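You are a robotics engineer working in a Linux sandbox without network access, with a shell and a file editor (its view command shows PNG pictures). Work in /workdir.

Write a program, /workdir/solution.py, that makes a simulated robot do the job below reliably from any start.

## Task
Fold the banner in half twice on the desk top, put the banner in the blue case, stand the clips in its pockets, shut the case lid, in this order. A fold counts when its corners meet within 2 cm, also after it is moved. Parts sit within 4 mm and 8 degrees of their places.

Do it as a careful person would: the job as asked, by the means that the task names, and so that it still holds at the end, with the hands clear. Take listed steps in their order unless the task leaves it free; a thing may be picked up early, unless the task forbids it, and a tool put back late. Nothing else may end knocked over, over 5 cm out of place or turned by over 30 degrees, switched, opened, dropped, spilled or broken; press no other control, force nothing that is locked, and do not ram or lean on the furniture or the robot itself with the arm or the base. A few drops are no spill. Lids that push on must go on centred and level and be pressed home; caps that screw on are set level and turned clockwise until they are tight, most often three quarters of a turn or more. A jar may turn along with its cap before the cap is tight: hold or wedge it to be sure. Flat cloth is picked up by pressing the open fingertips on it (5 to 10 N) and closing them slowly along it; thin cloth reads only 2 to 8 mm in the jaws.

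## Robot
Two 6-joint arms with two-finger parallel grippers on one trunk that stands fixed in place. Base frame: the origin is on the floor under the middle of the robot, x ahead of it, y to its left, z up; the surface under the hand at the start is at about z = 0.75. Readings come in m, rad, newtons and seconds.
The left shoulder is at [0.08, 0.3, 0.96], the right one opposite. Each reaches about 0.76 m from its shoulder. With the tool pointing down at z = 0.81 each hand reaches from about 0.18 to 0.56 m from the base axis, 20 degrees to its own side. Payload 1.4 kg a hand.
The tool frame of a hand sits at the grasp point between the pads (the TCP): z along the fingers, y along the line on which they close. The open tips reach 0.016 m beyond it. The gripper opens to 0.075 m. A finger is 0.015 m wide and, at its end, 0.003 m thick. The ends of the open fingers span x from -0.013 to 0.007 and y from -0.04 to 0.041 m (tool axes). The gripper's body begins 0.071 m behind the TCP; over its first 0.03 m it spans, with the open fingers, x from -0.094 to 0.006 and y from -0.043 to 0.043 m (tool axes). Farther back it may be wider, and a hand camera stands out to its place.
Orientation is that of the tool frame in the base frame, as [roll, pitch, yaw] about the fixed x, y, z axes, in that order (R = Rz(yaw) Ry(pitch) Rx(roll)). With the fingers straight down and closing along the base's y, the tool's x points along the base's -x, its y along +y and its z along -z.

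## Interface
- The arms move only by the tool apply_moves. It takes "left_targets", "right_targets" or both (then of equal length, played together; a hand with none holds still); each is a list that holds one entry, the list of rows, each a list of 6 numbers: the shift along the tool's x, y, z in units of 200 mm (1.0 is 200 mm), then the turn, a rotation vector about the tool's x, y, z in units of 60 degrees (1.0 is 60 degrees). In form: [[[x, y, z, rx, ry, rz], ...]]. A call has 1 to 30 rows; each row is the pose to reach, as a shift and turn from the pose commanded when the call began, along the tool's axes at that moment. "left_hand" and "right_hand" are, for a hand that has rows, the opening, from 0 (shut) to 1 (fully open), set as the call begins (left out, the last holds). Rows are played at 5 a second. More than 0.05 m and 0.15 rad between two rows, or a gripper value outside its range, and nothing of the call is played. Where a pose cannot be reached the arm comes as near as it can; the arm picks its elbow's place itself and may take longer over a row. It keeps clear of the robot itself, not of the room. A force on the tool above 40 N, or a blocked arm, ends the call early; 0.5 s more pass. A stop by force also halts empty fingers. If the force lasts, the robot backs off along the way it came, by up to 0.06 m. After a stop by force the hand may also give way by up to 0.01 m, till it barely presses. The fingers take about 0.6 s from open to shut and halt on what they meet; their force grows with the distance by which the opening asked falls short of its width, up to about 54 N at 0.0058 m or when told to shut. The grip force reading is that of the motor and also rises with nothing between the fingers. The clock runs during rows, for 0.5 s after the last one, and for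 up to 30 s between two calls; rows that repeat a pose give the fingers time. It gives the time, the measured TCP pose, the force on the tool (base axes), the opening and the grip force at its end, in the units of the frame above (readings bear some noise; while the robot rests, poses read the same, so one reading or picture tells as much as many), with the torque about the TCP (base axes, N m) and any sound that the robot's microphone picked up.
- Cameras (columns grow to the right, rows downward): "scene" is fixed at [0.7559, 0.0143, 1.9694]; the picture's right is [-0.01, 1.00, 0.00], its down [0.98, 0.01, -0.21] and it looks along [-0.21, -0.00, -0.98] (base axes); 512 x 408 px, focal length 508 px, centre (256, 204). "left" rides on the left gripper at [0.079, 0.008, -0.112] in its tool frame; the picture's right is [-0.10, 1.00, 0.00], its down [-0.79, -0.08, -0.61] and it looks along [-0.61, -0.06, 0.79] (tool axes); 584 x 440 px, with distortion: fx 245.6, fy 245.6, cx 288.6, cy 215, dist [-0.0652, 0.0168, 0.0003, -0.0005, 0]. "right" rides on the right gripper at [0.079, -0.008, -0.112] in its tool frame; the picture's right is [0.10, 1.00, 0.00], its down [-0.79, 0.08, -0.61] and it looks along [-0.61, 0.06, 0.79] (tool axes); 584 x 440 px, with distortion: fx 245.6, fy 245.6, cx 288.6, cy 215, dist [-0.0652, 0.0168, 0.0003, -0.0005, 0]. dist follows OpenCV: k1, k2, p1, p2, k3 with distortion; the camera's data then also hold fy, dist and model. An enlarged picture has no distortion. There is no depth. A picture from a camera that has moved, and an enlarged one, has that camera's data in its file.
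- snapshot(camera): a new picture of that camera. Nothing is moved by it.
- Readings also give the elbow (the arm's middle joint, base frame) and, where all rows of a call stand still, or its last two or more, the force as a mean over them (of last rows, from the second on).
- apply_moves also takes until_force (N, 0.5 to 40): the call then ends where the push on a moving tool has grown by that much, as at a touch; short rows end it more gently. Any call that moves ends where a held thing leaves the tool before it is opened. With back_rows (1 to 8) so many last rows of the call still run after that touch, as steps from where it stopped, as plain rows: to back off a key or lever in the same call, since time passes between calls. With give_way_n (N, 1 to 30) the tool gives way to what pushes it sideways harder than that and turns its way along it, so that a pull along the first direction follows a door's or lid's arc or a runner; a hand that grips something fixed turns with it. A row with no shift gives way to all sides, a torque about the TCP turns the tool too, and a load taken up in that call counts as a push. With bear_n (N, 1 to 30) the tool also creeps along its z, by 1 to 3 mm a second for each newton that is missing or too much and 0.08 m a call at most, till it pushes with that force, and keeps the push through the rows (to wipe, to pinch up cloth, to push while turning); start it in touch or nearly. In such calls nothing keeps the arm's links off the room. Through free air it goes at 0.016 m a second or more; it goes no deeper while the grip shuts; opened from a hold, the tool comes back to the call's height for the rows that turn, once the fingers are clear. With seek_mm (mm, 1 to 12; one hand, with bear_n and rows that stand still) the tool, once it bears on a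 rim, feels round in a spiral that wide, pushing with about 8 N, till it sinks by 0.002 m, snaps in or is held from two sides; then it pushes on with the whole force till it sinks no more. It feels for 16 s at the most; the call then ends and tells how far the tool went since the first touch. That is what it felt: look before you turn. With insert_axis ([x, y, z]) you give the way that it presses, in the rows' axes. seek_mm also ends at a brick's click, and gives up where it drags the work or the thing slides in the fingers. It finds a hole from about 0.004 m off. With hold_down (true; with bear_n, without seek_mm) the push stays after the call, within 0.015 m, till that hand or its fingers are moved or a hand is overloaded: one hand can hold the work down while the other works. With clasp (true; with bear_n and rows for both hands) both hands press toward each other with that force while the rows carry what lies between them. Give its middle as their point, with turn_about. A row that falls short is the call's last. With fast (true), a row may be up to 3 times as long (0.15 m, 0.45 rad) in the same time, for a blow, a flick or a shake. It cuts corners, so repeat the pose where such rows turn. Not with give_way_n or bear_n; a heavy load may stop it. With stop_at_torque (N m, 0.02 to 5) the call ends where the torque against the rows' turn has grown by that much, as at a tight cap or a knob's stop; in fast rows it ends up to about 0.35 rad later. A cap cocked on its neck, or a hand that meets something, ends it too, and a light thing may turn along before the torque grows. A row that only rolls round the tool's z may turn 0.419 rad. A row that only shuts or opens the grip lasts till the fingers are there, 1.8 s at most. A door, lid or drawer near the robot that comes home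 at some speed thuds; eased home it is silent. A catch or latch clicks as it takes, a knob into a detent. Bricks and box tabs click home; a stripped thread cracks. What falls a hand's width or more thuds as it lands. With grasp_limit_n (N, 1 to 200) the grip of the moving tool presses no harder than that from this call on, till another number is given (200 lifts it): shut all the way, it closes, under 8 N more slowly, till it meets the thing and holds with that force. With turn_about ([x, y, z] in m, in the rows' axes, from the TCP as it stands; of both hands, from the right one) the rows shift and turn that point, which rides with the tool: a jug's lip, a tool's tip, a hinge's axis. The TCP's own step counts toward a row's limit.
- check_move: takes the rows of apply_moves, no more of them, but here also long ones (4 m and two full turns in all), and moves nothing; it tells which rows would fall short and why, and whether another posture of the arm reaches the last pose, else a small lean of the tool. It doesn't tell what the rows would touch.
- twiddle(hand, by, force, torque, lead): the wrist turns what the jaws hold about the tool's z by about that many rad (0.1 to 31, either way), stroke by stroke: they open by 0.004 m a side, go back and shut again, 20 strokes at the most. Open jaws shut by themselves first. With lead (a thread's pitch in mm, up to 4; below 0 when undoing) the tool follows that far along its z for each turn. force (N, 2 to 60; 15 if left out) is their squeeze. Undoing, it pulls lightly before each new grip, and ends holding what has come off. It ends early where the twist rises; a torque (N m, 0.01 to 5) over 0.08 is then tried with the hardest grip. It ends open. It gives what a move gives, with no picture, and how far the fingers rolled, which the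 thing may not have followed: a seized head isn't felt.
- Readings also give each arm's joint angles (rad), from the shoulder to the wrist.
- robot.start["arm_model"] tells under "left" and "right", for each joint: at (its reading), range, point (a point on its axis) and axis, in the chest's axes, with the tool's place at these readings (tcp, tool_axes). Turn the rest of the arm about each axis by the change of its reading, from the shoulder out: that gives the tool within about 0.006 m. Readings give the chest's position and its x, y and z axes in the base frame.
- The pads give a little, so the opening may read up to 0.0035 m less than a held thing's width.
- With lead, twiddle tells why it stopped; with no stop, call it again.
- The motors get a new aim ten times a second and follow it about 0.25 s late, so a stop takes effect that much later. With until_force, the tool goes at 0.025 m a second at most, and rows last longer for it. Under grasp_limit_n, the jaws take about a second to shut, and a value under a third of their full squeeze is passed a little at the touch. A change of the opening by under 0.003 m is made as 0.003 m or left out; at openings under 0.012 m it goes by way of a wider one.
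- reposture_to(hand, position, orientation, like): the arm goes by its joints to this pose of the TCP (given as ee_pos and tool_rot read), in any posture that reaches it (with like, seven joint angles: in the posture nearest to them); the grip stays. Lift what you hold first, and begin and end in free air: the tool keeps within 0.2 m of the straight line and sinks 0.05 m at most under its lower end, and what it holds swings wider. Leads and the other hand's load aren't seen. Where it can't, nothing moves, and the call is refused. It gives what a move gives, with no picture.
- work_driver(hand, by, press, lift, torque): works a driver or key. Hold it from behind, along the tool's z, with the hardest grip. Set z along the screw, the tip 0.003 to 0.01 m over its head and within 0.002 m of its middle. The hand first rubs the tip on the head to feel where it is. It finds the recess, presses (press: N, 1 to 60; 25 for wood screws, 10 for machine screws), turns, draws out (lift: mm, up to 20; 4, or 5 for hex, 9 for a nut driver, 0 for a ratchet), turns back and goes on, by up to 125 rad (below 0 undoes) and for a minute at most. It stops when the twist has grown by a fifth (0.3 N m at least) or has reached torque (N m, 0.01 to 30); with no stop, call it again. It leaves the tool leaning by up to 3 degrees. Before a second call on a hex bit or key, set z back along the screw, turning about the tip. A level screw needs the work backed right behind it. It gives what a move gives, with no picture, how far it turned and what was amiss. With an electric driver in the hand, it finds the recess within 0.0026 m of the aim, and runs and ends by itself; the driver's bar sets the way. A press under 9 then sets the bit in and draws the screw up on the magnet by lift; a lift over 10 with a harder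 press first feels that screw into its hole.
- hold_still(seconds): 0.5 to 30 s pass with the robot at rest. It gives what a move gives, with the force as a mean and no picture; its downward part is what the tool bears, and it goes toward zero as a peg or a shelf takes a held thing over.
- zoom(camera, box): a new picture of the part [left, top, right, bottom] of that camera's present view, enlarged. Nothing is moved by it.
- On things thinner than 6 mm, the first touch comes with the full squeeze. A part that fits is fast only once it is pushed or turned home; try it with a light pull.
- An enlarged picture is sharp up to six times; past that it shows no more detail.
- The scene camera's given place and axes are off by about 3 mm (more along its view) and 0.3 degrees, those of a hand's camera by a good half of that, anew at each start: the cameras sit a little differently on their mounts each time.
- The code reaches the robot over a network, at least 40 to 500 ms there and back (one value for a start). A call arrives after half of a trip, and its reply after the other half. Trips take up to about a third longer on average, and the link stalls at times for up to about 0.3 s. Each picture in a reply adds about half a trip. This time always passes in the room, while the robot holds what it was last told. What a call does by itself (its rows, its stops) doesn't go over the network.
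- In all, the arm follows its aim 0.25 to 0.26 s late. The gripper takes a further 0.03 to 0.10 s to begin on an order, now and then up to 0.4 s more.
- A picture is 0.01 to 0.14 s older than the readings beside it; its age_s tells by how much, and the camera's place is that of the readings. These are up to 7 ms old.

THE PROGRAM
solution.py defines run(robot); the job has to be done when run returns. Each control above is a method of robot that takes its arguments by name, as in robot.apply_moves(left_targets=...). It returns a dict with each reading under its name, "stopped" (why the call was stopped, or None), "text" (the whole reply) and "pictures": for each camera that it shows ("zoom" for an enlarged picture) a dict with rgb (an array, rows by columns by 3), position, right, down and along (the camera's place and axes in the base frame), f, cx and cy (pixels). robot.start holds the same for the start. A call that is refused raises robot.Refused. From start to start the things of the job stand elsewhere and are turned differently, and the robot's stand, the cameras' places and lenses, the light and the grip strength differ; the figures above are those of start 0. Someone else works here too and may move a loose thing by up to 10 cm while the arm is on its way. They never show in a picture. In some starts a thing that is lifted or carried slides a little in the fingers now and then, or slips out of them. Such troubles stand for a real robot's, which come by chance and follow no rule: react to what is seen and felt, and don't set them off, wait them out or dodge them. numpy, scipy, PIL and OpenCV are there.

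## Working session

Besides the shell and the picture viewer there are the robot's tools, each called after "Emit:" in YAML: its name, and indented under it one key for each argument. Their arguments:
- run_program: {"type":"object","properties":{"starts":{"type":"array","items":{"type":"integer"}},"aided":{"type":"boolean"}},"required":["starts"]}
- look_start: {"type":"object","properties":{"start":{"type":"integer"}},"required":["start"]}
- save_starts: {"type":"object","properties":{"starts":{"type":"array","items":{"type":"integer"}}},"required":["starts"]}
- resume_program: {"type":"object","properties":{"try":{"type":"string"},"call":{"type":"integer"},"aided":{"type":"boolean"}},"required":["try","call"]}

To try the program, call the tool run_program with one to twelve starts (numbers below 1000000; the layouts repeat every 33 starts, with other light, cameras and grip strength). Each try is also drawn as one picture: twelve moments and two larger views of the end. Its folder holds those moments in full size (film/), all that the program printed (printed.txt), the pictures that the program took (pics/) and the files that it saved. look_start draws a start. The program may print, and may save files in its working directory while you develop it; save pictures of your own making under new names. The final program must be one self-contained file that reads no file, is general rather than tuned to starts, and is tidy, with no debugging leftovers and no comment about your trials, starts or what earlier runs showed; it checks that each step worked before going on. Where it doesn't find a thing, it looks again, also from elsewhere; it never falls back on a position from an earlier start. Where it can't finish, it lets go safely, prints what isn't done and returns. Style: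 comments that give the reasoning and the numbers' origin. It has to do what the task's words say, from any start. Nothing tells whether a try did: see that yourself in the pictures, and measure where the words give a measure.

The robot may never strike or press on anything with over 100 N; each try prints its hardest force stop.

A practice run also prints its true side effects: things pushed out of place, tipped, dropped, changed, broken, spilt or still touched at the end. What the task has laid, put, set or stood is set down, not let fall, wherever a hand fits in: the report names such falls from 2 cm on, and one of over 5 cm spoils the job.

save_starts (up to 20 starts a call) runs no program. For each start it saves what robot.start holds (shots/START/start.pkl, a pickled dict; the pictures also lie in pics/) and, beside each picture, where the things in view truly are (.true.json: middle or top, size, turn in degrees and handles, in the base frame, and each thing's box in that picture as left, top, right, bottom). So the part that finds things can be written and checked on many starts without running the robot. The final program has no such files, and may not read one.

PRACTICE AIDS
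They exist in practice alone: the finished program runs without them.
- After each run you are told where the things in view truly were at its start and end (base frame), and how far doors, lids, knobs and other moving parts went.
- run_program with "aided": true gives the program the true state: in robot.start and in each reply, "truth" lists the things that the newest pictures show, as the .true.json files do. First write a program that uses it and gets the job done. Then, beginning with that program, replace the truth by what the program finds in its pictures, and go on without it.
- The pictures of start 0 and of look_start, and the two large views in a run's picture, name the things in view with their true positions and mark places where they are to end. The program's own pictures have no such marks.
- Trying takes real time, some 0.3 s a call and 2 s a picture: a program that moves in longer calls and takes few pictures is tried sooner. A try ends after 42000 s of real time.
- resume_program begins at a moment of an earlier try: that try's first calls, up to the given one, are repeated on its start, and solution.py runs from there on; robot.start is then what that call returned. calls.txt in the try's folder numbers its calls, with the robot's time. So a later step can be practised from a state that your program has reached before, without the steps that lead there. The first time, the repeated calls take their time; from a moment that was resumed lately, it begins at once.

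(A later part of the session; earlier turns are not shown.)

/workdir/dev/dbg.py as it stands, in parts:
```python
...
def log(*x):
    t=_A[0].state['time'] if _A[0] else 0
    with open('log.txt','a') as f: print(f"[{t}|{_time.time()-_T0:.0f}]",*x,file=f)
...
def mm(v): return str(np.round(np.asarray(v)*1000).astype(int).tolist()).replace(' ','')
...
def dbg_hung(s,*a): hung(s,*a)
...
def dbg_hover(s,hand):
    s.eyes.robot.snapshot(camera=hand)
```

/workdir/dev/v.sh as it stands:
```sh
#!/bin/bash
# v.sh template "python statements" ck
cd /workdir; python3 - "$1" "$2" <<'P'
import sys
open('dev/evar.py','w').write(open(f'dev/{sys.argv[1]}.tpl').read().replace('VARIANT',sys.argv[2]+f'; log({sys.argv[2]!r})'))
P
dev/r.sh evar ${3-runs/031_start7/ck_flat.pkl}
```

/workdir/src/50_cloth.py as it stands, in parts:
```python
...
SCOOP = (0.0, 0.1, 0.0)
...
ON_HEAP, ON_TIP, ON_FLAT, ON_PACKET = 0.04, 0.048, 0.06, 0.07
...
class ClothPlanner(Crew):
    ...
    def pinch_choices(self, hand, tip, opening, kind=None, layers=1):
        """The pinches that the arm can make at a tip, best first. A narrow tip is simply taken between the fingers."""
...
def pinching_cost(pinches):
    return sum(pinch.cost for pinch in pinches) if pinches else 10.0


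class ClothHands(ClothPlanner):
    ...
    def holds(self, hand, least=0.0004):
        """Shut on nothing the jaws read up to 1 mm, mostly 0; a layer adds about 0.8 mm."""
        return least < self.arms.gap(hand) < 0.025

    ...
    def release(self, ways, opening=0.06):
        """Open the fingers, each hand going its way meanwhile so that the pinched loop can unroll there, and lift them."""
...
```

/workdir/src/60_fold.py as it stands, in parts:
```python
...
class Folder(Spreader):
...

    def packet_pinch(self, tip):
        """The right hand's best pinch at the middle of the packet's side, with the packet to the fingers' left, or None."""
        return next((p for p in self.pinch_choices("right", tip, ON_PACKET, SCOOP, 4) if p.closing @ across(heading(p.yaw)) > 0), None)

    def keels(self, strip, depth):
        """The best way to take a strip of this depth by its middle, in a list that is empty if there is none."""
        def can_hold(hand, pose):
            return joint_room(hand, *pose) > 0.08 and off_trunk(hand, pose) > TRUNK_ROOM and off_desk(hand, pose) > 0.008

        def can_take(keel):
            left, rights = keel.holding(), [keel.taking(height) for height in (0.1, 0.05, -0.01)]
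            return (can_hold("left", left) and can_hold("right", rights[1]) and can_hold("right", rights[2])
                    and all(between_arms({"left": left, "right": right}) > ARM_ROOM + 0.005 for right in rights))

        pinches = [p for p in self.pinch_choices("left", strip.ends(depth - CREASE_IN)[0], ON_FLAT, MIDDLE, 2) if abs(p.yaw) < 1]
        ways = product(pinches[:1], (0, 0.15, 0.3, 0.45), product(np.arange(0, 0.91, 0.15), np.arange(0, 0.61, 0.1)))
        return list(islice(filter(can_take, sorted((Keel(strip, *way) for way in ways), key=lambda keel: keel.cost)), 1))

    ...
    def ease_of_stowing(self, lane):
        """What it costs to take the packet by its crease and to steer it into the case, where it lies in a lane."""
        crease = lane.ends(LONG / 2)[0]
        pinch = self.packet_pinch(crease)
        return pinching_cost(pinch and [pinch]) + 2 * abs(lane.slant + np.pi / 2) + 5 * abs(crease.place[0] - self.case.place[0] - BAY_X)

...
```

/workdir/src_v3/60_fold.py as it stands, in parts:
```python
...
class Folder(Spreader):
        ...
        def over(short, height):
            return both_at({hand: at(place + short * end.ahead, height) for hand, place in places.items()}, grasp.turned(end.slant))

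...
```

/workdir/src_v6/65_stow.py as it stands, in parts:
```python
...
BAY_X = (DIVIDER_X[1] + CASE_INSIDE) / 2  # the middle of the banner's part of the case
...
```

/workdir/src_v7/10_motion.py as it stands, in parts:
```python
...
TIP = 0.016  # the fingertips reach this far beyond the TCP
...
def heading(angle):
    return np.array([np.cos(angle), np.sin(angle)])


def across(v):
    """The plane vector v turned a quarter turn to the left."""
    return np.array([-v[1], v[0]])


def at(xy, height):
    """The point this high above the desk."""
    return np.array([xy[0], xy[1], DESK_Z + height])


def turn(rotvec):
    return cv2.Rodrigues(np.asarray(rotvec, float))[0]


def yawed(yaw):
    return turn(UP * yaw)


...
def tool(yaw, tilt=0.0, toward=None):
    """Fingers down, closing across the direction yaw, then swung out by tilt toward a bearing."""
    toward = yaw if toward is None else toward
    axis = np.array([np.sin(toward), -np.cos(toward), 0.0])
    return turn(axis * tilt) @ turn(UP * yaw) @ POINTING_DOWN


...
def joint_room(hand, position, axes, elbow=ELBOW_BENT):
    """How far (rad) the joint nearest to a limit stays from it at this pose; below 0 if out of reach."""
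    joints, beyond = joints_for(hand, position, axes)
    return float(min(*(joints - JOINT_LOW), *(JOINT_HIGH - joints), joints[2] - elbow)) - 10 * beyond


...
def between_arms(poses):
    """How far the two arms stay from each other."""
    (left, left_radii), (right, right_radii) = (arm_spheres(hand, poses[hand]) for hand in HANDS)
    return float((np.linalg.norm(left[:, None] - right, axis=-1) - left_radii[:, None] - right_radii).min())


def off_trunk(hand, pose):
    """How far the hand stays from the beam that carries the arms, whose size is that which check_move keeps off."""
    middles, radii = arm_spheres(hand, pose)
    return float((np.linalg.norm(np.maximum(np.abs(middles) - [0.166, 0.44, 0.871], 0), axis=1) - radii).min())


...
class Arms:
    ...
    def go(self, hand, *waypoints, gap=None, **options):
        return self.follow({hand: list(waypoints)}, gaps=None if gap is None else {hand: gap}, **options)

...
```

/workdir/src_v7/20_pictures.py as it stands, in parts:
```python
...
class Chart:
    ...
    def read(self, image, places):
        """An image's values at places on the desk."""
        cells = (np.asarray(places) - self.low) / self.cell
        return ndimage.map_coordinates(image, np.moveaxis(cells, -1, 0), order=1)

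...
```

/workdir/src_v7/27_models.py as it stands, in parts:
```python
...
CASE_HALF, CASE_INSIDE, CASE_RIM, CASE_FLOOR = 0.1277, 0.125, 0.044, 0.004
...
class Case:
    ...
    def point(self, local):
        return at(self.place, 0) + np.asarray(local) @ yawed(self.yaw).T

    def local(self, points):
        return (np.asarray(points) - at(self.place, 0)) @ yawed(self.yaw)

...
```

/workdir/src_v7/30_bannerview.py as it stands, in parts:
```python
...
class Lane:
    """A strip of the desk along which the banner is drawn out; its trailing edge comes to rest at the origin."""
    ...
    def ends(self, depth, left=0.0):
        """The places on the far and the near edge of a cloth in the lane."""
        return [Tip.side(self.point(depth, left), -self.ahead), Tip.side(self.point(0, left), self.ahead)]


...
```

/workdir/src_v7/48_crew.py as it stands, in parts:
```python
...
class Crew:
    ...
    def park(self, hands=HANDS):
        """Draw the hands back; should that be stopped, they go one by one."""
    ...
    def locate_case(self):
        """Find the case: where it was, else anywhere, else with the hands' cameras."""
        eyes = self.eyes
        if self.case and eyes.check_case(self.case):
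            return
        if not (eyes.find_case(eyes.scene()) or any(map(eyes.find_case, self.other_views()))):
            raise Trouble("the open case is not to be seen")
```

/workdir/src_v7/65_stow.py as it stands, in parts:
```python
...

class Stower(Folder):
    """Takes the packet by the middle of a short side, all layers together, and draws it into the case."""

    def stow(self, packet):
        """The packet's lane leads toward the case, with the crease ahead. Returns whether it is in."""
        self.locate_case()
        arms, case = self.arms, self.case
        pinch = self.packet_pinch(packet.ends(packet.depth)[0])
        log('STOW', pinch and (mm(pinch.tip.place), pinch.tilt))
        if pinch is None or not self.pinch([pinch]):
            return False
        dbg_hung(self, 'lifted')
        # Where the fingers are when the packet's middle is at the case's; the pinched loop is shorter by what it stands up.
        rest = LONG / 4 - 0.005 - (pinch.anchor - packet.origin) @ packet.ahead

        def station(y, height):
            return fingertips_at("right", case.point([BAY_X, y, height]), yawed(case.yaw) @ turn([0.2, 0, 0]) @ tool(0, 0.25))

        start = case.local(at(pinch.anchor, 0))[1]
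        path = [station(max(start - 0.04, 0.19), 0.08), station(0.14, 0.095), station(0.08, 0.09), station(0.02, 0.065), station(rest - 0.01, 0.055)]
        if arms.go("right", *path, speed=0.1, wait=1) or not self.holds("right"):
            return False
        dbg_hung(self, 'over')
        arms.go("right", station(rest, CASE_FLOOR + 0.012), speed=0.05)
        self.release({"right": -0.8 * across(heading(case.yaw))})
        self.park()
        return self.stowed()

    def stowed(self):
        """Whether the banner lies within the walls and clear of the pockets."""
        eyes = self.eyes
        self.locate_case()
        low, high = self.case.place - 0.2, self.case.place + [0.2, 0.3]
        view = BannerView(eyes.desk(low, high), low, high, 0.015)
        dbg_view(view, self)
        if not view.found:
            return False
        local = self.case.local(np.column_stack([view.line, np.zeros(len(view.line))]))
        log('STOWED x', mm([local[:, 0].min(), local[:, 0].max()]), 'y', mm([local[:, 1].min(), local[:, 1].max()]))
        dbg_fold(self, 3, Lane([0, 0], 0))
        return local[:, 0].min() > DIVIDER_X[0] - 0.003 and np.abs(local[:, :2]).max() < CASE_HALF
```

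Emit:
resume_program:
  try: "031_start7"
  call: 175
  aided: true

```text
start 7: the program ran to its end; ended at 420 s after 89 calls; force stops 0; side effects: none; picture: runs/038_start7/film.png
truly, at the start (base frame, m): banner middle [0.59, 0.12, 0.768], its own corners [[0.455, 0.172, 0.764], [0.521, 0.113, 0.752], [0.703, 0.124, 0.751], [0.7, 0.203, 0.751]], 29% lying open; desk top top [0.535, 0.01, 0.75], turned -90.0 degrees; banner case top [0.466, -0.315, 0.754], turned -90.0 degrees; orange banner clip middle [0.304, 0.394, 0.765], turned 3.0 degrees; orange banner clip middle [0.606, 0.417, 0.765], turned -67.0 degrees; orange banner clip middle [0.298, 0.315, 0.765], turned -77.0 degrees; orange banner clip middle [0.426, 0.386, 0.765], turned 152.0 degrees; case lid middle [0.601, -0.315, 0.924], turned to 105.0 degrees (shut 0.0, open 105.0); blue case middle [0.435, -0.315, 0.772], turned -90.0 degrees
truly, at the end (base frame, m): banner middle [0.469, -0.301, 0.757], its own corners [[0.409, -0.257, 0.769], [0.416, -0.192, 0.756], [0.415, -0.193, 0.756], [0.416, -0.193, 0.755]], 26% lying open; desk top top [0.535, 0.01, 0.75], turned -90.0 degrees; banner case top [0.466, -0.315, 0.754], turned -90.0 degrees; orange banner clip middle [0.304, 0.467, 0.765], turned 37.0 degrees; orange banner clip middle [0.606, 0.417, 0.765], turned -67.0 degrees; orange banner clip middle [0.374, 0.471, 0.765], turned 30.0 degrees; orange banner clip middle [0.446, 0.475, 0.765], turned -154.0 degrees; case lid middle [0.601, -0.315, 0.924], turned to 105.0 degrees (shut 0.0, open 105.0); blue case middle [0.435, -0.315, 0.772], turned -90.0 degrees
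truly, parts that move: case lid turns from 0 (shut) to 105 (open) degrees: 105 at the start, 105 to 105 on the way, 105 at the end; right cable flap turns from 0 (shut) to 100 (open) degrees: -0 at the start, -0 to -0 on the way, -0 at the end
```

```bash
cd /workdir; tail -n +9 runs/038_start7/log.txt | cut -c1-240; ls runs/038_start7/pics | grep png | tr '\n' ' '
```

```text
[317.0|243] sheet [324,167] 0.0 w 416 d [146,146,146,147,145] ext [149,418] corners [('6', 89), ('3', 89)] A 0.061
[317.0|243] FOLD1 true 7 top-bottom l,r ['[5,5,0]', '[-3,3,0]'] [[1,203,1],[6,208,1],[7,-209,1],[4,-206,1]]
[317.0|243] checkpoint fold1 406
[317.0|248] plan [469,167] 0 [344,167] 0.3 [-0.75, 0.29] [375,209] -1.35 1.7
[337.1|397] pinch l [477,167] ang 180 yaw 0 tilt 0.0 askew 90  press -0,1,-1 shut -6,1,-2 up -1,0,24 gap 0.0017
[337.1|404]   keel pleat [[17,194,1],[20,200,1],[30,-197,1],[28,-195,1]] [0.0017, 0.0403]
[340.4|432]   keel drawn [[16,193,1],[19,200,1],[29,-196,1],[28,-194,1]] [0.0017, 0.0403]
[345.2|478]    hover [-1,0,-1]
[346.8|489]    floor 14 [-2,-3,-2]
[347.7|497]    floor 9 [0,1,2]
[348.7|506]    floor 4 [1,1,5]
[349.7|514]    floor -1 [2,3,10]
[354.7|561]    risen [0,-1,-1]
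[358.9|601]    shut [0,0,3]
[358.9|605]   keel taken [[7,182,1],[8,186,1],[27,-193,1],[26,-191,1]] [0.0017, 0.0033]
[369.6|709]    still [[-10,-40,-206],[3,-36,-213],[4,-37,-213],[15,-42,-202]] span 126
[382.3|837]    down [[-179,-55,-14],[-182,-54,-16],[-179,-55,-16],[-172,-57,-16]] span 116
[389.8|888] sheet [394,206] -1.43 w 148 d [201,206,210,210,211] ext [211,151] corners [('2', 88), ('3', 91)] A 0.03
[389.8|888] FOLD2 true 11 [[4,-71,3],[1,-70,1],[4,-71,1],[11,-72,1]]
[389.8|888] checkpoint fold2 450
[389.8|892] case [430,-315] [ -0.3 104.8] 0.93
[389.8|892] STOW ('[424,-2]', 0)
[403.1|963] pinch r [424,-2] ang 180 yaw 8 tilt 0.0 askew 0  press -2,1,6 shut 29,-10,6 up 28,-3,19 gap 0.003
[403.1|973]    lifted [[16,-29,-25],[16,-28,-25],[16,-28,-25],[16,-29,-25]] [8,3,8,4]
[410.8|1051]    over [[25,-76,-23],[26,-69,-24],[26,-69,-24],[26,-69,-24]] [68,2,1,67]
[418.9|1110] case [430,-315] [ -0.3 104.8] 0.94
[418.9|1112] STOWED x [-47,122] y [-99,108]
[418.9|1112] FOLD3 true 67 [[409,-257,19],[416,-192,6],[415,-193,6],[416,-193,5]]
[418.9|1112] checkpoint fold3 470
[418.9|1112] STOW RESULT True
210_zoom.png 213_zoom.png 214_zoom.png 223_left.png 224_right.png 228_scene.png 230_scene.png 235_zoom.png 236_zoom.png 237_zoom.png 238_zoom.png 247_left.png 248_zoom.png 250_zoom.png 254_right.png 264_right.png 268_right.png 269_zoom.png 274_scene.png 277_scene.png 282_zoom.png 283_zoom.png 284_zoom.png 285_zoom.png 294_right.png 295_scene.png 297_scene.png 303_zoom.png 304_zoom.png 
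```

```bash
cd /workdir; python3 - <<'P'
import cv2,numpy as np
fs=['pics/264_right.png','pics/268_right.png','pics/285_zoom.png','pics/294_right.png','pics/297_scene.png','pics/304_zoom.png']
ims=[cv2.imread('runs/038_start7/'+f) for f in fs]
ims[4]=ims[4][90:294,30:286]
ims=[cv2.resize(np.clip(i*1.4,0,255).astype(np.uint8),(560,440)) for k,i in enumerate(ims)]
cv2.imwrite('v/a.png',np.vstack([np.hstack(ims[:3]),np.hstack(ims[3:])]))
P
cat src/27_models.py | head -50
```

```text
# ---------------------------------------------------------------------------------------------
# The case and the clips
# ---------------------------------------------------------------------------------------------

# The case's own frame lies on the desk under its middle, with x toward the hinge.
# The sizes were measured by fitting these boxes to pictures from many sides.
CASE_HALF, CASE_INSIDE, CASE_RIM, CASE_FLOOR = 0.1277, 0.125, 0.044, 0.004
FRAME_TOP, DIVIDER_X = 0.015, (-0.0675, -0.0625)
BAY_X = (DIVIDER_X[1] + CASE_INSIDE) / 2  # the middle of the banner's part of the case
POCKET_X, POCKET_YS, POCKET_HALF = -0.0962, (-0.09, -0.03, 0.03, 0.09), (0.0137, 0.0212)
HINGE = np.array([0.131, 0.0, 0.046])
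LID_OPEN, LID_LENGTH = np.radians(105), 0.258
TAB_END, TAB_HALF = 0.28, 0.03
CLIP_HALF, CLIP_HEIGHT, CLIP_WALL = (0.02, 0.0125), 0.03, 0.004


def case_body():
    """Floor, divider, walls, rounded corners and the grey frame. The pockets' edges show at the frame's top."""
    outer, inner, end, foot = CASE_HALF, CASE_INSIDE, 0.122, 0.004
    boxes = [([-inner, -inner, 0.003], [inner, inner, CASE_FLOOR], 1),
             ([DIVIDER_X[0], -inner, foot], [DIVIDER_X[1], inner, FRAME_TOP + 0.002], 1)]
    for near, far in ((-outer, -inner), (inner, outer)):
        boxes += [([near, -end, foot], [far, end, CASE_RIM], 1), ([-end, near, foot], [end, far, CASE_RIM], 1)]
    for x, y in product((-0.124, 0.124), repeat=2):
        boxes.append(([x - 0.0022, y - 0.0022, foot], [x + 0.0022, y + 0.0022, CASE_RIM], 1))
    front, back = POCKET_X - POCKET_HALF[0], POCKET_X + POCKET_HALF[0]
    for near, far in ((-inner, front), (back, DIVIDER_X[0])):
        boxes.append(([near, -inner, CASE_FLOOR], [far, inner, FRAME_TOP], 0))
    cuts = [-inner] + [y + side * POCKET_HALF[1] for y in POCKET_YS for side in (-1, 1)] + [inner]
    boxes += [([front, cuts[k], CASE_FLOOR], [back, cuts[k + 1], FRAME_TOP], k % 2) for k in range(len(cuts) - 1)]
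    return Solid.of(boxes, 0.007)


CASE_BODY = case_body()
# The lid as it lies when shut, seen from the hinge.
CASE_LID = Solid.of([([-LID_LENGTH, -0.1272, -0.002], [-0.001, 0.1272, 0.002], 1)], 0.007)


class Case:
    """Where the case stands and how far its lid is open."""

    def __init__(self, x, y, yaw, lid=LID_OPEN):
        self.place, self.yaw, self.lid = np.array([x, y]), yaw, lid

    def point(self, local):
        return at(self.place, 0) + np.asarray(local) @ yawed(self.yaw).T

    def local(self, points):
        return (np.asarray(points) - at(self.place, 0)) @ yawed(self.yaw)
```

View /workdir/v/a.png

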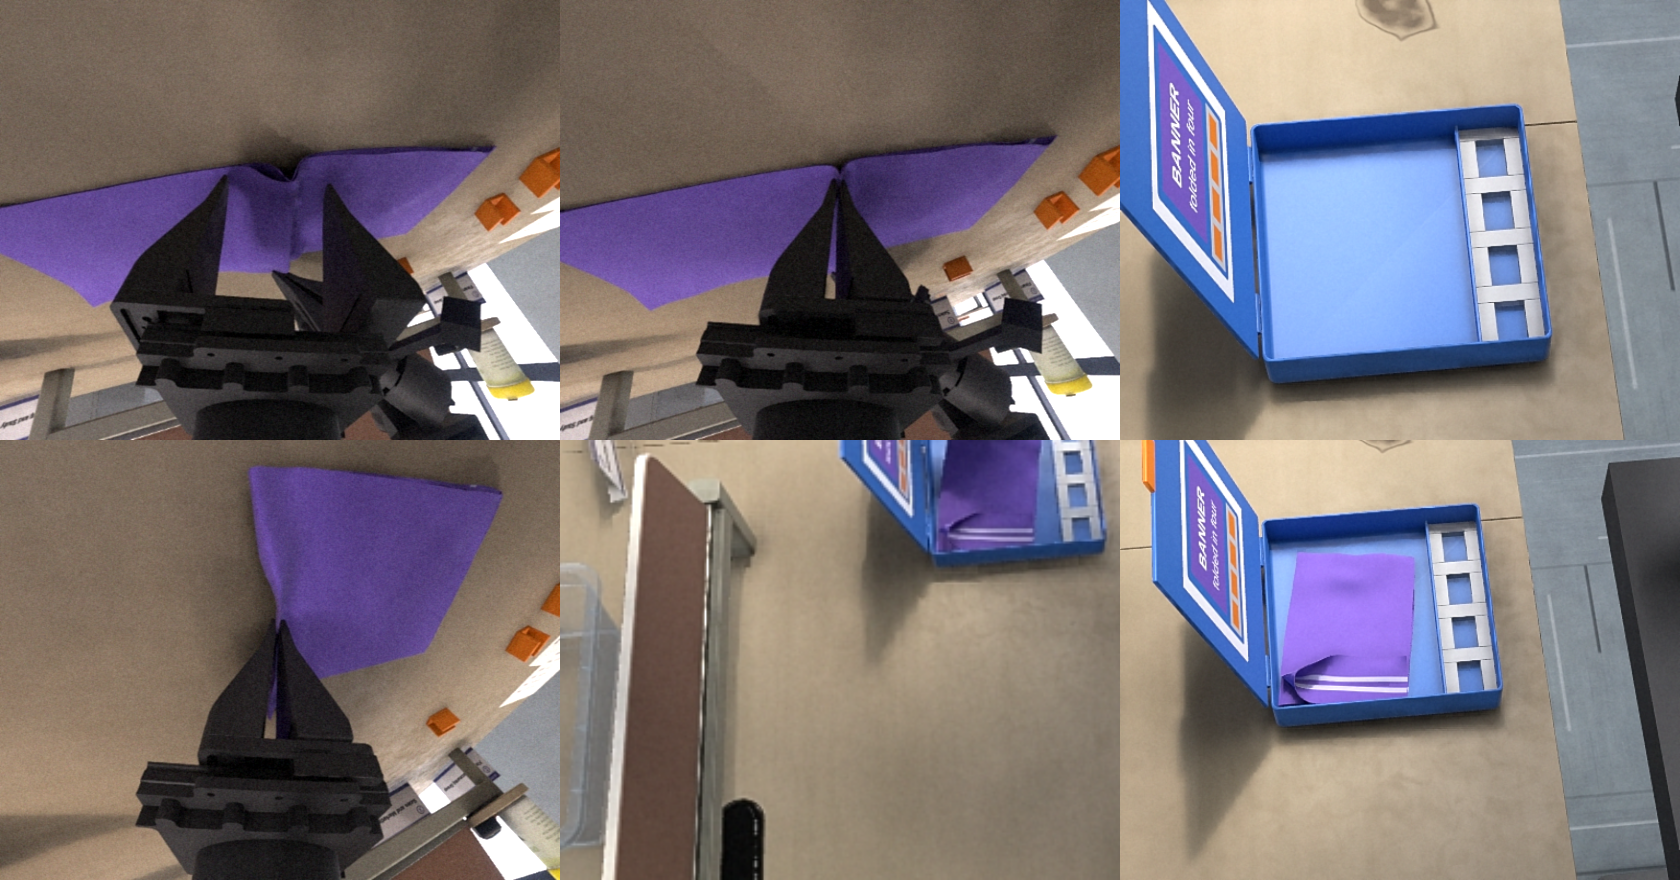

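```bash
cd /workdir; rm -rf src_v8; cp -r src src_v8
python3 - <<'P'
s=open('src/65_stow.py').read()
a=s.index('    def stow(self'); b=s.index('    def stowed')
s=s[:a]+'''    def way_in(self, pinch, tail):
        """Poses that draw the packet over the wall, with this length trailing behind the fingers, and down to the floor.

        The hand stays high till the tail has dropped off the rim: lower, the tail would stand up against the wall and flip over.
        It keeps the tilt of its pinch, as a tilt would steer the cloth aside.
        """
        case = self.case
        axes = yawed(case.yaw) @ turn([0.2, 0, 0]) @ tool(0, pinch.tilt)
        start, rest = case.local(at(pinch.anchor, 0))[1], TAIL_Y - tail
        stations = [(max(start - 0.04, 0.19), 0.075), (0.14, STOW_HEIGHT), (CASE_INSIDE - 0.88 * tail, STOW_HEIGHT),
                    (rest + 0.02, 0.06), (rest + 0.002, 0.028), (rest, CASE_FLOOR + 0.012)]
        return [(case.point([BAY_X, y, height]) - TIP * axes[:, 2], axes) for y, height in stations]

    def stow(self, packet):
        """The packet's lane leads toward the case, with the crease ahead. Returns whether it is in."""
        self.locate_case()
        arms = self.arms

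        def way_in(pinch):
            return self.way_in(pinch, (pinch.anchor - packet.origin) @ packet.ahead)

        def lack(pinch):
            return max(0.0, *(0.08 - joint_room("right", *pose) for pose in way_in(pinch)))

        pinch = min(self.packet_pinches(packet.ends(packet.depth)[0]), key=lack, default=None)
        log('STOW', pinch and (mm(pinch.tip.place), pinch.tilt))
        if pinch is None or not self.pinch([pinch]):
            return False
        dbg_hung(self, 'lifted')
        path = way_in(pinch)
        if arms.go("right", *path[:2], speed=0.1): return False
        dbg_hover(self, 'right')
        if arms.go("right", path[2], speed=0.06, wait=1): return False
        dbg_hover(self, 'right'); dbg_hung(self, 'over')
        if arms.go("right", *path[3:], speed=0.06) or not self.holds("right"):
            return False
        self.release({"right": -0.8 * across(heading(self.case.yaw))})
        self.park()
        return self.stowed()

'''+s[b:]
s=s.replace('''

class Stower''','''
STOW_HEIGHT = 0.108
TAIL_Y = 0.097  # where the packet's corners come to lie: it is 0.21 m long, in a case of 0.25 m


class Stower''',1)
open('src/65_stow.py','w').write(s)
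s=open('src/60_fold.py').read()
a=s.index('    def packet_pinch'); b=s.index('    def keels')
s=s[:a]+'''    def packet_pinches(self, tip):
        """The right hand's pinches at the middle of the packet's side, tilted enough to pass the open lid, best first."""
        return [p for p in self.pinch_choices("right", tip, ON_PACKET, SCOOP, 4) if p.closing @ across(heading(p.yaw)) > 0 and p.tilt > 0.2]

'''+s[b:]
s=s.replace('''        pinch = self.packet_pinch(crease)
        return pinching_cost(pinch and [pinch]) +''','''        return pinching_cost(self.packet_pinches(crease)[:1]) +''')
open('src/60_fold.py','w').write(s)
P
dev/v.sh e25 "pass" ""; CLOTH=1 timeout 300 python3 dev/mock.py 7 3 2>&1 | grep -v "floor\|MOCK low" | tail -9 | cut -c1-220;  dev/v.sh e25 "pass"
```

```text
built
[225.8|23] pinch r [417,8] ang 180 yaw 13 tilt 0.3 askew 0  press 0,-0,-20 shut 35,-1,-21 up 34,1,22 gap 0.002
[225.8|24]    lifted [[23,-92,-25],[23,-92,-25],[23,-92,-25],[23,-92,-25]] [0,0,0,0]
[233.6|25]    over [[23,-92,-25],[23,-92,-25],[23,-92,-25],[23,-92,-25]] [0,0,0,0]
[242.3|25] case [435,-315] [ -0. 105.] 0.92
[242.3|26] STOWED x [-45,105] y [-93,108]
[242.3|26] FOLD3 true 0 [[391,-415,4],[391,-415,4],[391,-415,4],[391,-415,4]]
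[242.3|26] checkpoint fold3 180
[242.3|26] STOW RESULT True

runs/031_start7/ck_flat.pkl call 381 t 614.2
built
```

Emit:
resume_program:
  try: "031_start7"
  call: 175
  aided: true

```text
start 7: the program ran to its end; ended at 393 s after 70 calls; force stops 0; side effects: none; picture: runs/039_start7/film.png
truly, at the start (base frame, m): banner middle [0.59, 0.12, 0.768], its own corners [[0.455, 0.172, 0.764], [0.521, 0.113, 0.752], [0.703, 0.124, 0.751], [0.7, 0.203, 0.751]], 29% lying open; desk top top [0.535, 0.01, 0.75], turned -90.0 degrees; banner case top [0.466, -0.315, 0.754], turned -90.0 degrees; orange banner clip middle [0.304, 0.394, 0.765], turned 3.0 degrees; orange banner clip middle [0.606, 0.417, 0.765], turned -67.0 degrees; orange banner clip middle [0.298, 0.315, 0.765], turned -77.0 degrees; orange banner clip middle [0.426, 0.386, 0.765], turned 152.0 degrees; case lid middle [0.601, -0.315, 0.924], turned to 105.0 degrees (shut 0.0, open 105.0); blue case middle [0.435, -0.315, 0.772], turned -90.0 degrees
truly, at the end (base frame, m): banner middle [0.412, 0.142, 0.755], its own corners [[0.311, 0.21, 0.751], [0.38, 0.272, 0.751], [0.384, 0.272, 0.751], [0.285, 0.154, 0.751]], 33% lying open; desk top top [0.535, 0.01, 0.75], turned -90.0 degrees; banner case top [0.466, -0.315, 0.754], turned -90.0 degrees; orange banner clip middle [0.304, 0.467, 0.765], turned 37.0 degrees; orange banner clip middle [0.606, 0.417, 0.765], turned -67.0 degrees; orange banner clip middle [0.374, 0.471, 0.765], turned 30.0 degrees; orange banner clip middle [0.446, 0.475, 0.765], turned -154.0 degrees; case lid middle [0.601, -0.315, 0.924], turned to 105.0 degrees (shut 0.0, open 105.0); blue case middle [0.435, -0.315, 0.772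], turned -90.0 degrees
truly, parts that move: case lid turns from 0 (shut) to 105 (open) degrees: 105 at the start, 105 to 105 on the way, 105 at the end; right cable flap turns from 0 (shut) to 100 (open) degrees: -0 at the start, -0 to -0 on the way, -0 at the end
```

```bash
cd /workdir; tail -n +9 runs/039_start7/log.txt | cut -c1-240; ls runs/039_start7/pics | grep png | tr '\n' ' '
```

```text
[317.2|366] sheet [324,167] 0.0 w 416 d [146,146,147,147,146] ext [148,418] corners [('6', 90), ('4', 88)] A 0.061
[317.2|366] FOLD1 true 7 top-bottom l,r ['[5,5,0]', '[-3,3,0]'] [[0,203,1],[5,208,1],[8,-209,1],[5,-206,1]]
[317.2|366] checkpoint fold1 406
[317.2|372] plan [469,167] 0 [344,167] 0.45 [-0.75, 0.18] [375,239] -1.35 2.2
[337.4|605] pinch l [477,167] ang 180 yaw 0 tilt 0.0 askew 90  press 1,1,-1 shut -5,2,-2 up -1,1,23 gap 0.002
[337.4|614]   keel pleat [[15,192,1],[18,198,1],[25,-197,1],[22,-194,1]] [0.002, 0.0403]
[340.7|657]   keel drawn [[17,189,1],[20,194,1],[25,-194,1],[22,-191,1]] [0.002, 0.0403]
[346.5|746]    hover [0,-1,-1]
[348.0|765]    floor 14 [-2,-5,-6]
[348.9|777]    floor 9 [0,-3,-1]
[349.9|789]    floor 4 [1,-1,4]
[350.9|803]    floor -1 [2,0,9]
[354.9|862]    risen [0,-1,-1]
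[359.2|922]    shut [-1,-1,1]
[359.2|928]   keel taken [[17,185,1],[19,191,1],[21,-188,1],[16,-184,1]] [0.002, 0.0125]
[371.2|1085]    still [[-5,-25,-204],[-20,20,-220],[-13,15,-221],[-4,-76,-170]] span 126
[384.8|1248]    down [[-178,-64,-11],[-221,19,-11],[-220,22,-11],[-129,-102,-11]] span 127
[391.9|1305] sheet [396,232] -1.31 w 176 d [126,231,251,225,223] ext [260,218] corners [('2', 101), ('0', 97)] A 0.039
[391.9|1305] FOLD2 true 154 [[-1,-88,1],[-43,-5,1],[-41,-1,1],[47,-127,1]]
[391.9|1305] checkpoint fold2 450
210_zoom.png 213_zoom.png 214_zoom.png 223_left.png 224_right.png 228_scene.png 230_scene.png 235_zoom.png 236_zoom.png 237_zoom.png 238_zoom.png 247_left.png 248_zoom.png 250_zoom.png 255_right.png 264_right.png 268_right.png 269_zoom.png 274_scene.png 277_scene.png 282_zoom.png 283_zoom.png 284_zoom.png 
```

```bash
cd /workdir; python3 - <<'P'
import cv2,numpy as np
fs=['039_start7/pics/255_right.png','039_start7/pics/264_right.png','039_start7/pics/268_right.png','038_start7/pics/254_right.png','038_start7/pics/264_right.png','038_start7/pics/268_right.png']
ims=[cv2.imread('runs/'+f) for f in fs]
ims=[cv2.resize(np.clip(i*1.7,0,255).astype(np.uint8)[90:290,170:400],None,fx=2.4,fy=2.4,interpolation=cv2.INTER_CUBIC) for k,i in enumerate(ims)]
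cv2.imwrite('v/a.png',np.vstack([np.hstack(ims[:3]),np.hstack(ims[3:])]))
P
```

```text
(no output)
```

View /workdir/v/a.png

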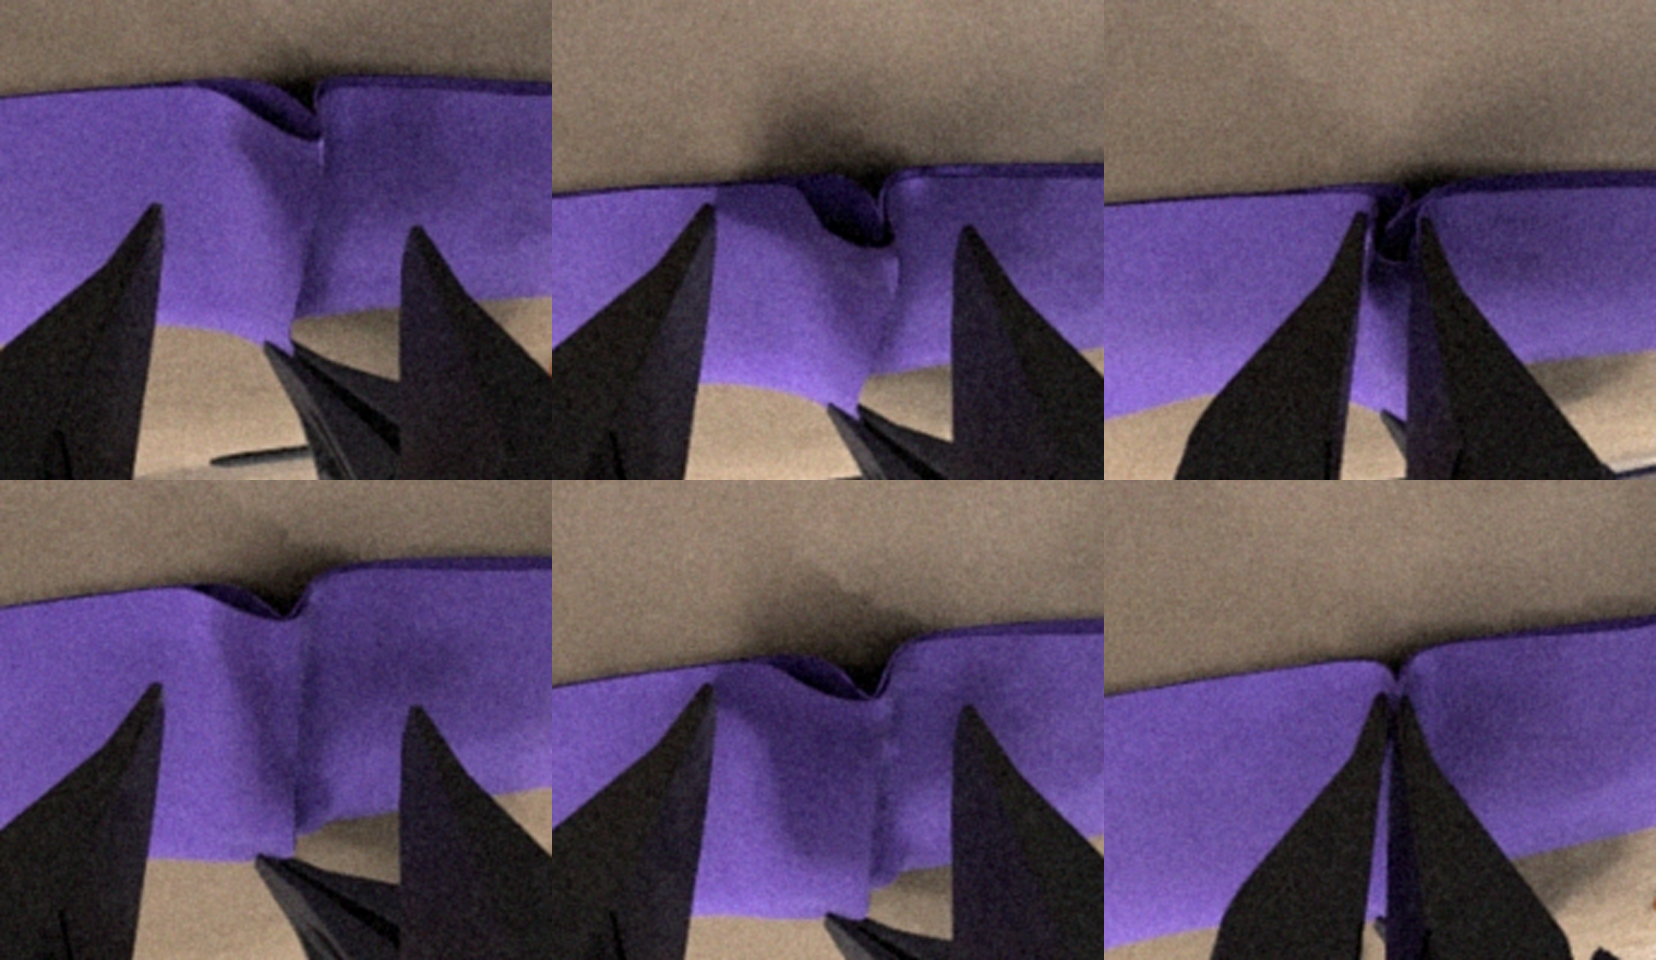

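```bash
cd /workdir; cat dev/lib.py; cat > dev/k1.py <<'E'
exec(open('dev/lib.py').read())
def tipp(xy,h,axes): return at(xy,h)-TIP*axes[:,2],axes
L=tipp([.479,.137],.015,tool(0,0))
for h in (.045,.027,.02,.015):
    print(h,[round(between_arms({'left':L,'right':tipp([.362,.137+dy],h,tool(0,.75))}),3) for dy in (0,-.02,-.04,-.06,-.09)])
print('room table: rows tiltL, cols tiltR; h=.01/.04/.08')
for slant in (0,.3,.6):
  lane=Lane([.34,.12],slant)
  for tl in (0,-.15,-.3,-.45):
    L=tipp(lane.point(.139),.005,tool(slant,tl))
    print(slant,tl,'jr %.2f'%joint_room('left',*L),[ (tr,[int(1000*between_arms({'left':L,'right':tipp(lane.point(.02),h,tool(slant,tr))})) for h in (.01,.04,.08)],int(1000*off_trunk('right',tipp(lane.point(.02),.0,tool(slant,tr))))) for tr in (.3,.45,.6,.75)])
E
python3 dev/k1.py
```

```text
import glob,json,pickle,os,sys
exec(''.join(open(f).read() for f in sorted(glob.glob('/workdir/src/*.py')))+open('/workdir/dev/dbg.py').read())
np.set_printoptions(precision=4,suppress=True,linewidth=200)
def log(*x): print(*x)
def load(png):
    d=json.load(open(png[:-4]+'.json')); d['rgb']=cv2.imread(png)[...,::-1].copy(); c=Camera(d); c.hidden=np.zeros(c.rgb.shape[:2],bool); return c
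0.045 [0.012, 0.009, 0.008, 0.012, 0.027]
0.027 [0.019, 0.014, 0.012, 0.016, 0.031]
0.02 [0.018, 0.016, 0.015, 0.019, 0.033]
0.015 [0.018, 0.019, 0.017, 0.021, 0.035]
room table: rows tiltL, cols tiltR; h=.01/.04/.08
0 0 jr 0.42 [(0.3, [-37, -24, -54], 55), (0.45, [-17, -11, -48], 42), (0.6, [1, 0, -33], 31), (0.75, [20, 8, -26], 23)]
0 -0.15 jr -0.14 [(0.3, [-39, -65, -65], 55), (0.45, [-38, -56, -57], 42), (0.6, [-40, -61, -66], 31), (0.75, [-26, -47, -56], 23)]
0 -0.3 jr -0.64 [(0.3, [-61, -67, -36], 55), (0.45, [-58, -59, -36], 42), (0.6, [-60, -64, -42], 31), (0.75, [-44, -51, -38], 23)]
0 -0.45 jr -0.96 [(0.3, [-63, -56, -29], 55), (0.45, [-58, -53, -27], 42), (0.6, [-60, -57, -32], 31), (0.75, [-44, -46, -30], 23)]
0.3 0 jr 0.60 [(0.3, [-37, -18, -37], 59), (0.45, [-17, -5, -15], 46), (0.6, [1, 5, 1], 36), (0.75, [20, 17, 19], 29)]
0.3 -0.15 jr 0.34 [(0.3, [-20, -10, -30], 59), (0.45, [0, 0, -19], 46), (0.6, [20, 12, -9], 36), (0.75, [40, 24, 3], 29)]
0.3 -0.3 jr -0.29 [(0.3, [-25, -28, -13], 59), (0.45, [-22, -23, -9], 46), (0.6, [-12, -14, -2], 36), (0.75, [5, 2, 8], 29)]
0.3 -0.45 jr -0.63 [(0.3, [-21, -17, -6], 59), (0.45, [-19, -14, -5], 46), (0.6, [-8, -5, 0], 36), (0.75, [8, 10, 5], 29)]
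0.6 0 jr 0.72 [(0.3, [-37, -18, -7], 71), (0.45, [-17, -5, 7], 60), (0.6, [1, 5, 13], 52), (0.75, [20, 17, 19], 45)]
0.6 -0.15 jr 0.53 [(0.3, [-20, -10, 1], 71), (0.45, [0, 7, 17], 60), (0.6, [20, 23, 28], 52), (0.75, [40, 36, 38], 45)]
0.6 -0.3 jr 0.33 [(0.3, [1, 5, 10], 71), (0.45, [21, 25, 27], 60), (0.6, [42, 44, 40], 52), (0.75, [62, 57, 57], 45)]
0.6 -0.45 jr 0.08 [(0.3, [23, 18, 13], 71), (0.45, [38, 28, 24], 60), (0.6, [54, 44, 40], 52), (0.75, [75, 66, 61], 45)]
```

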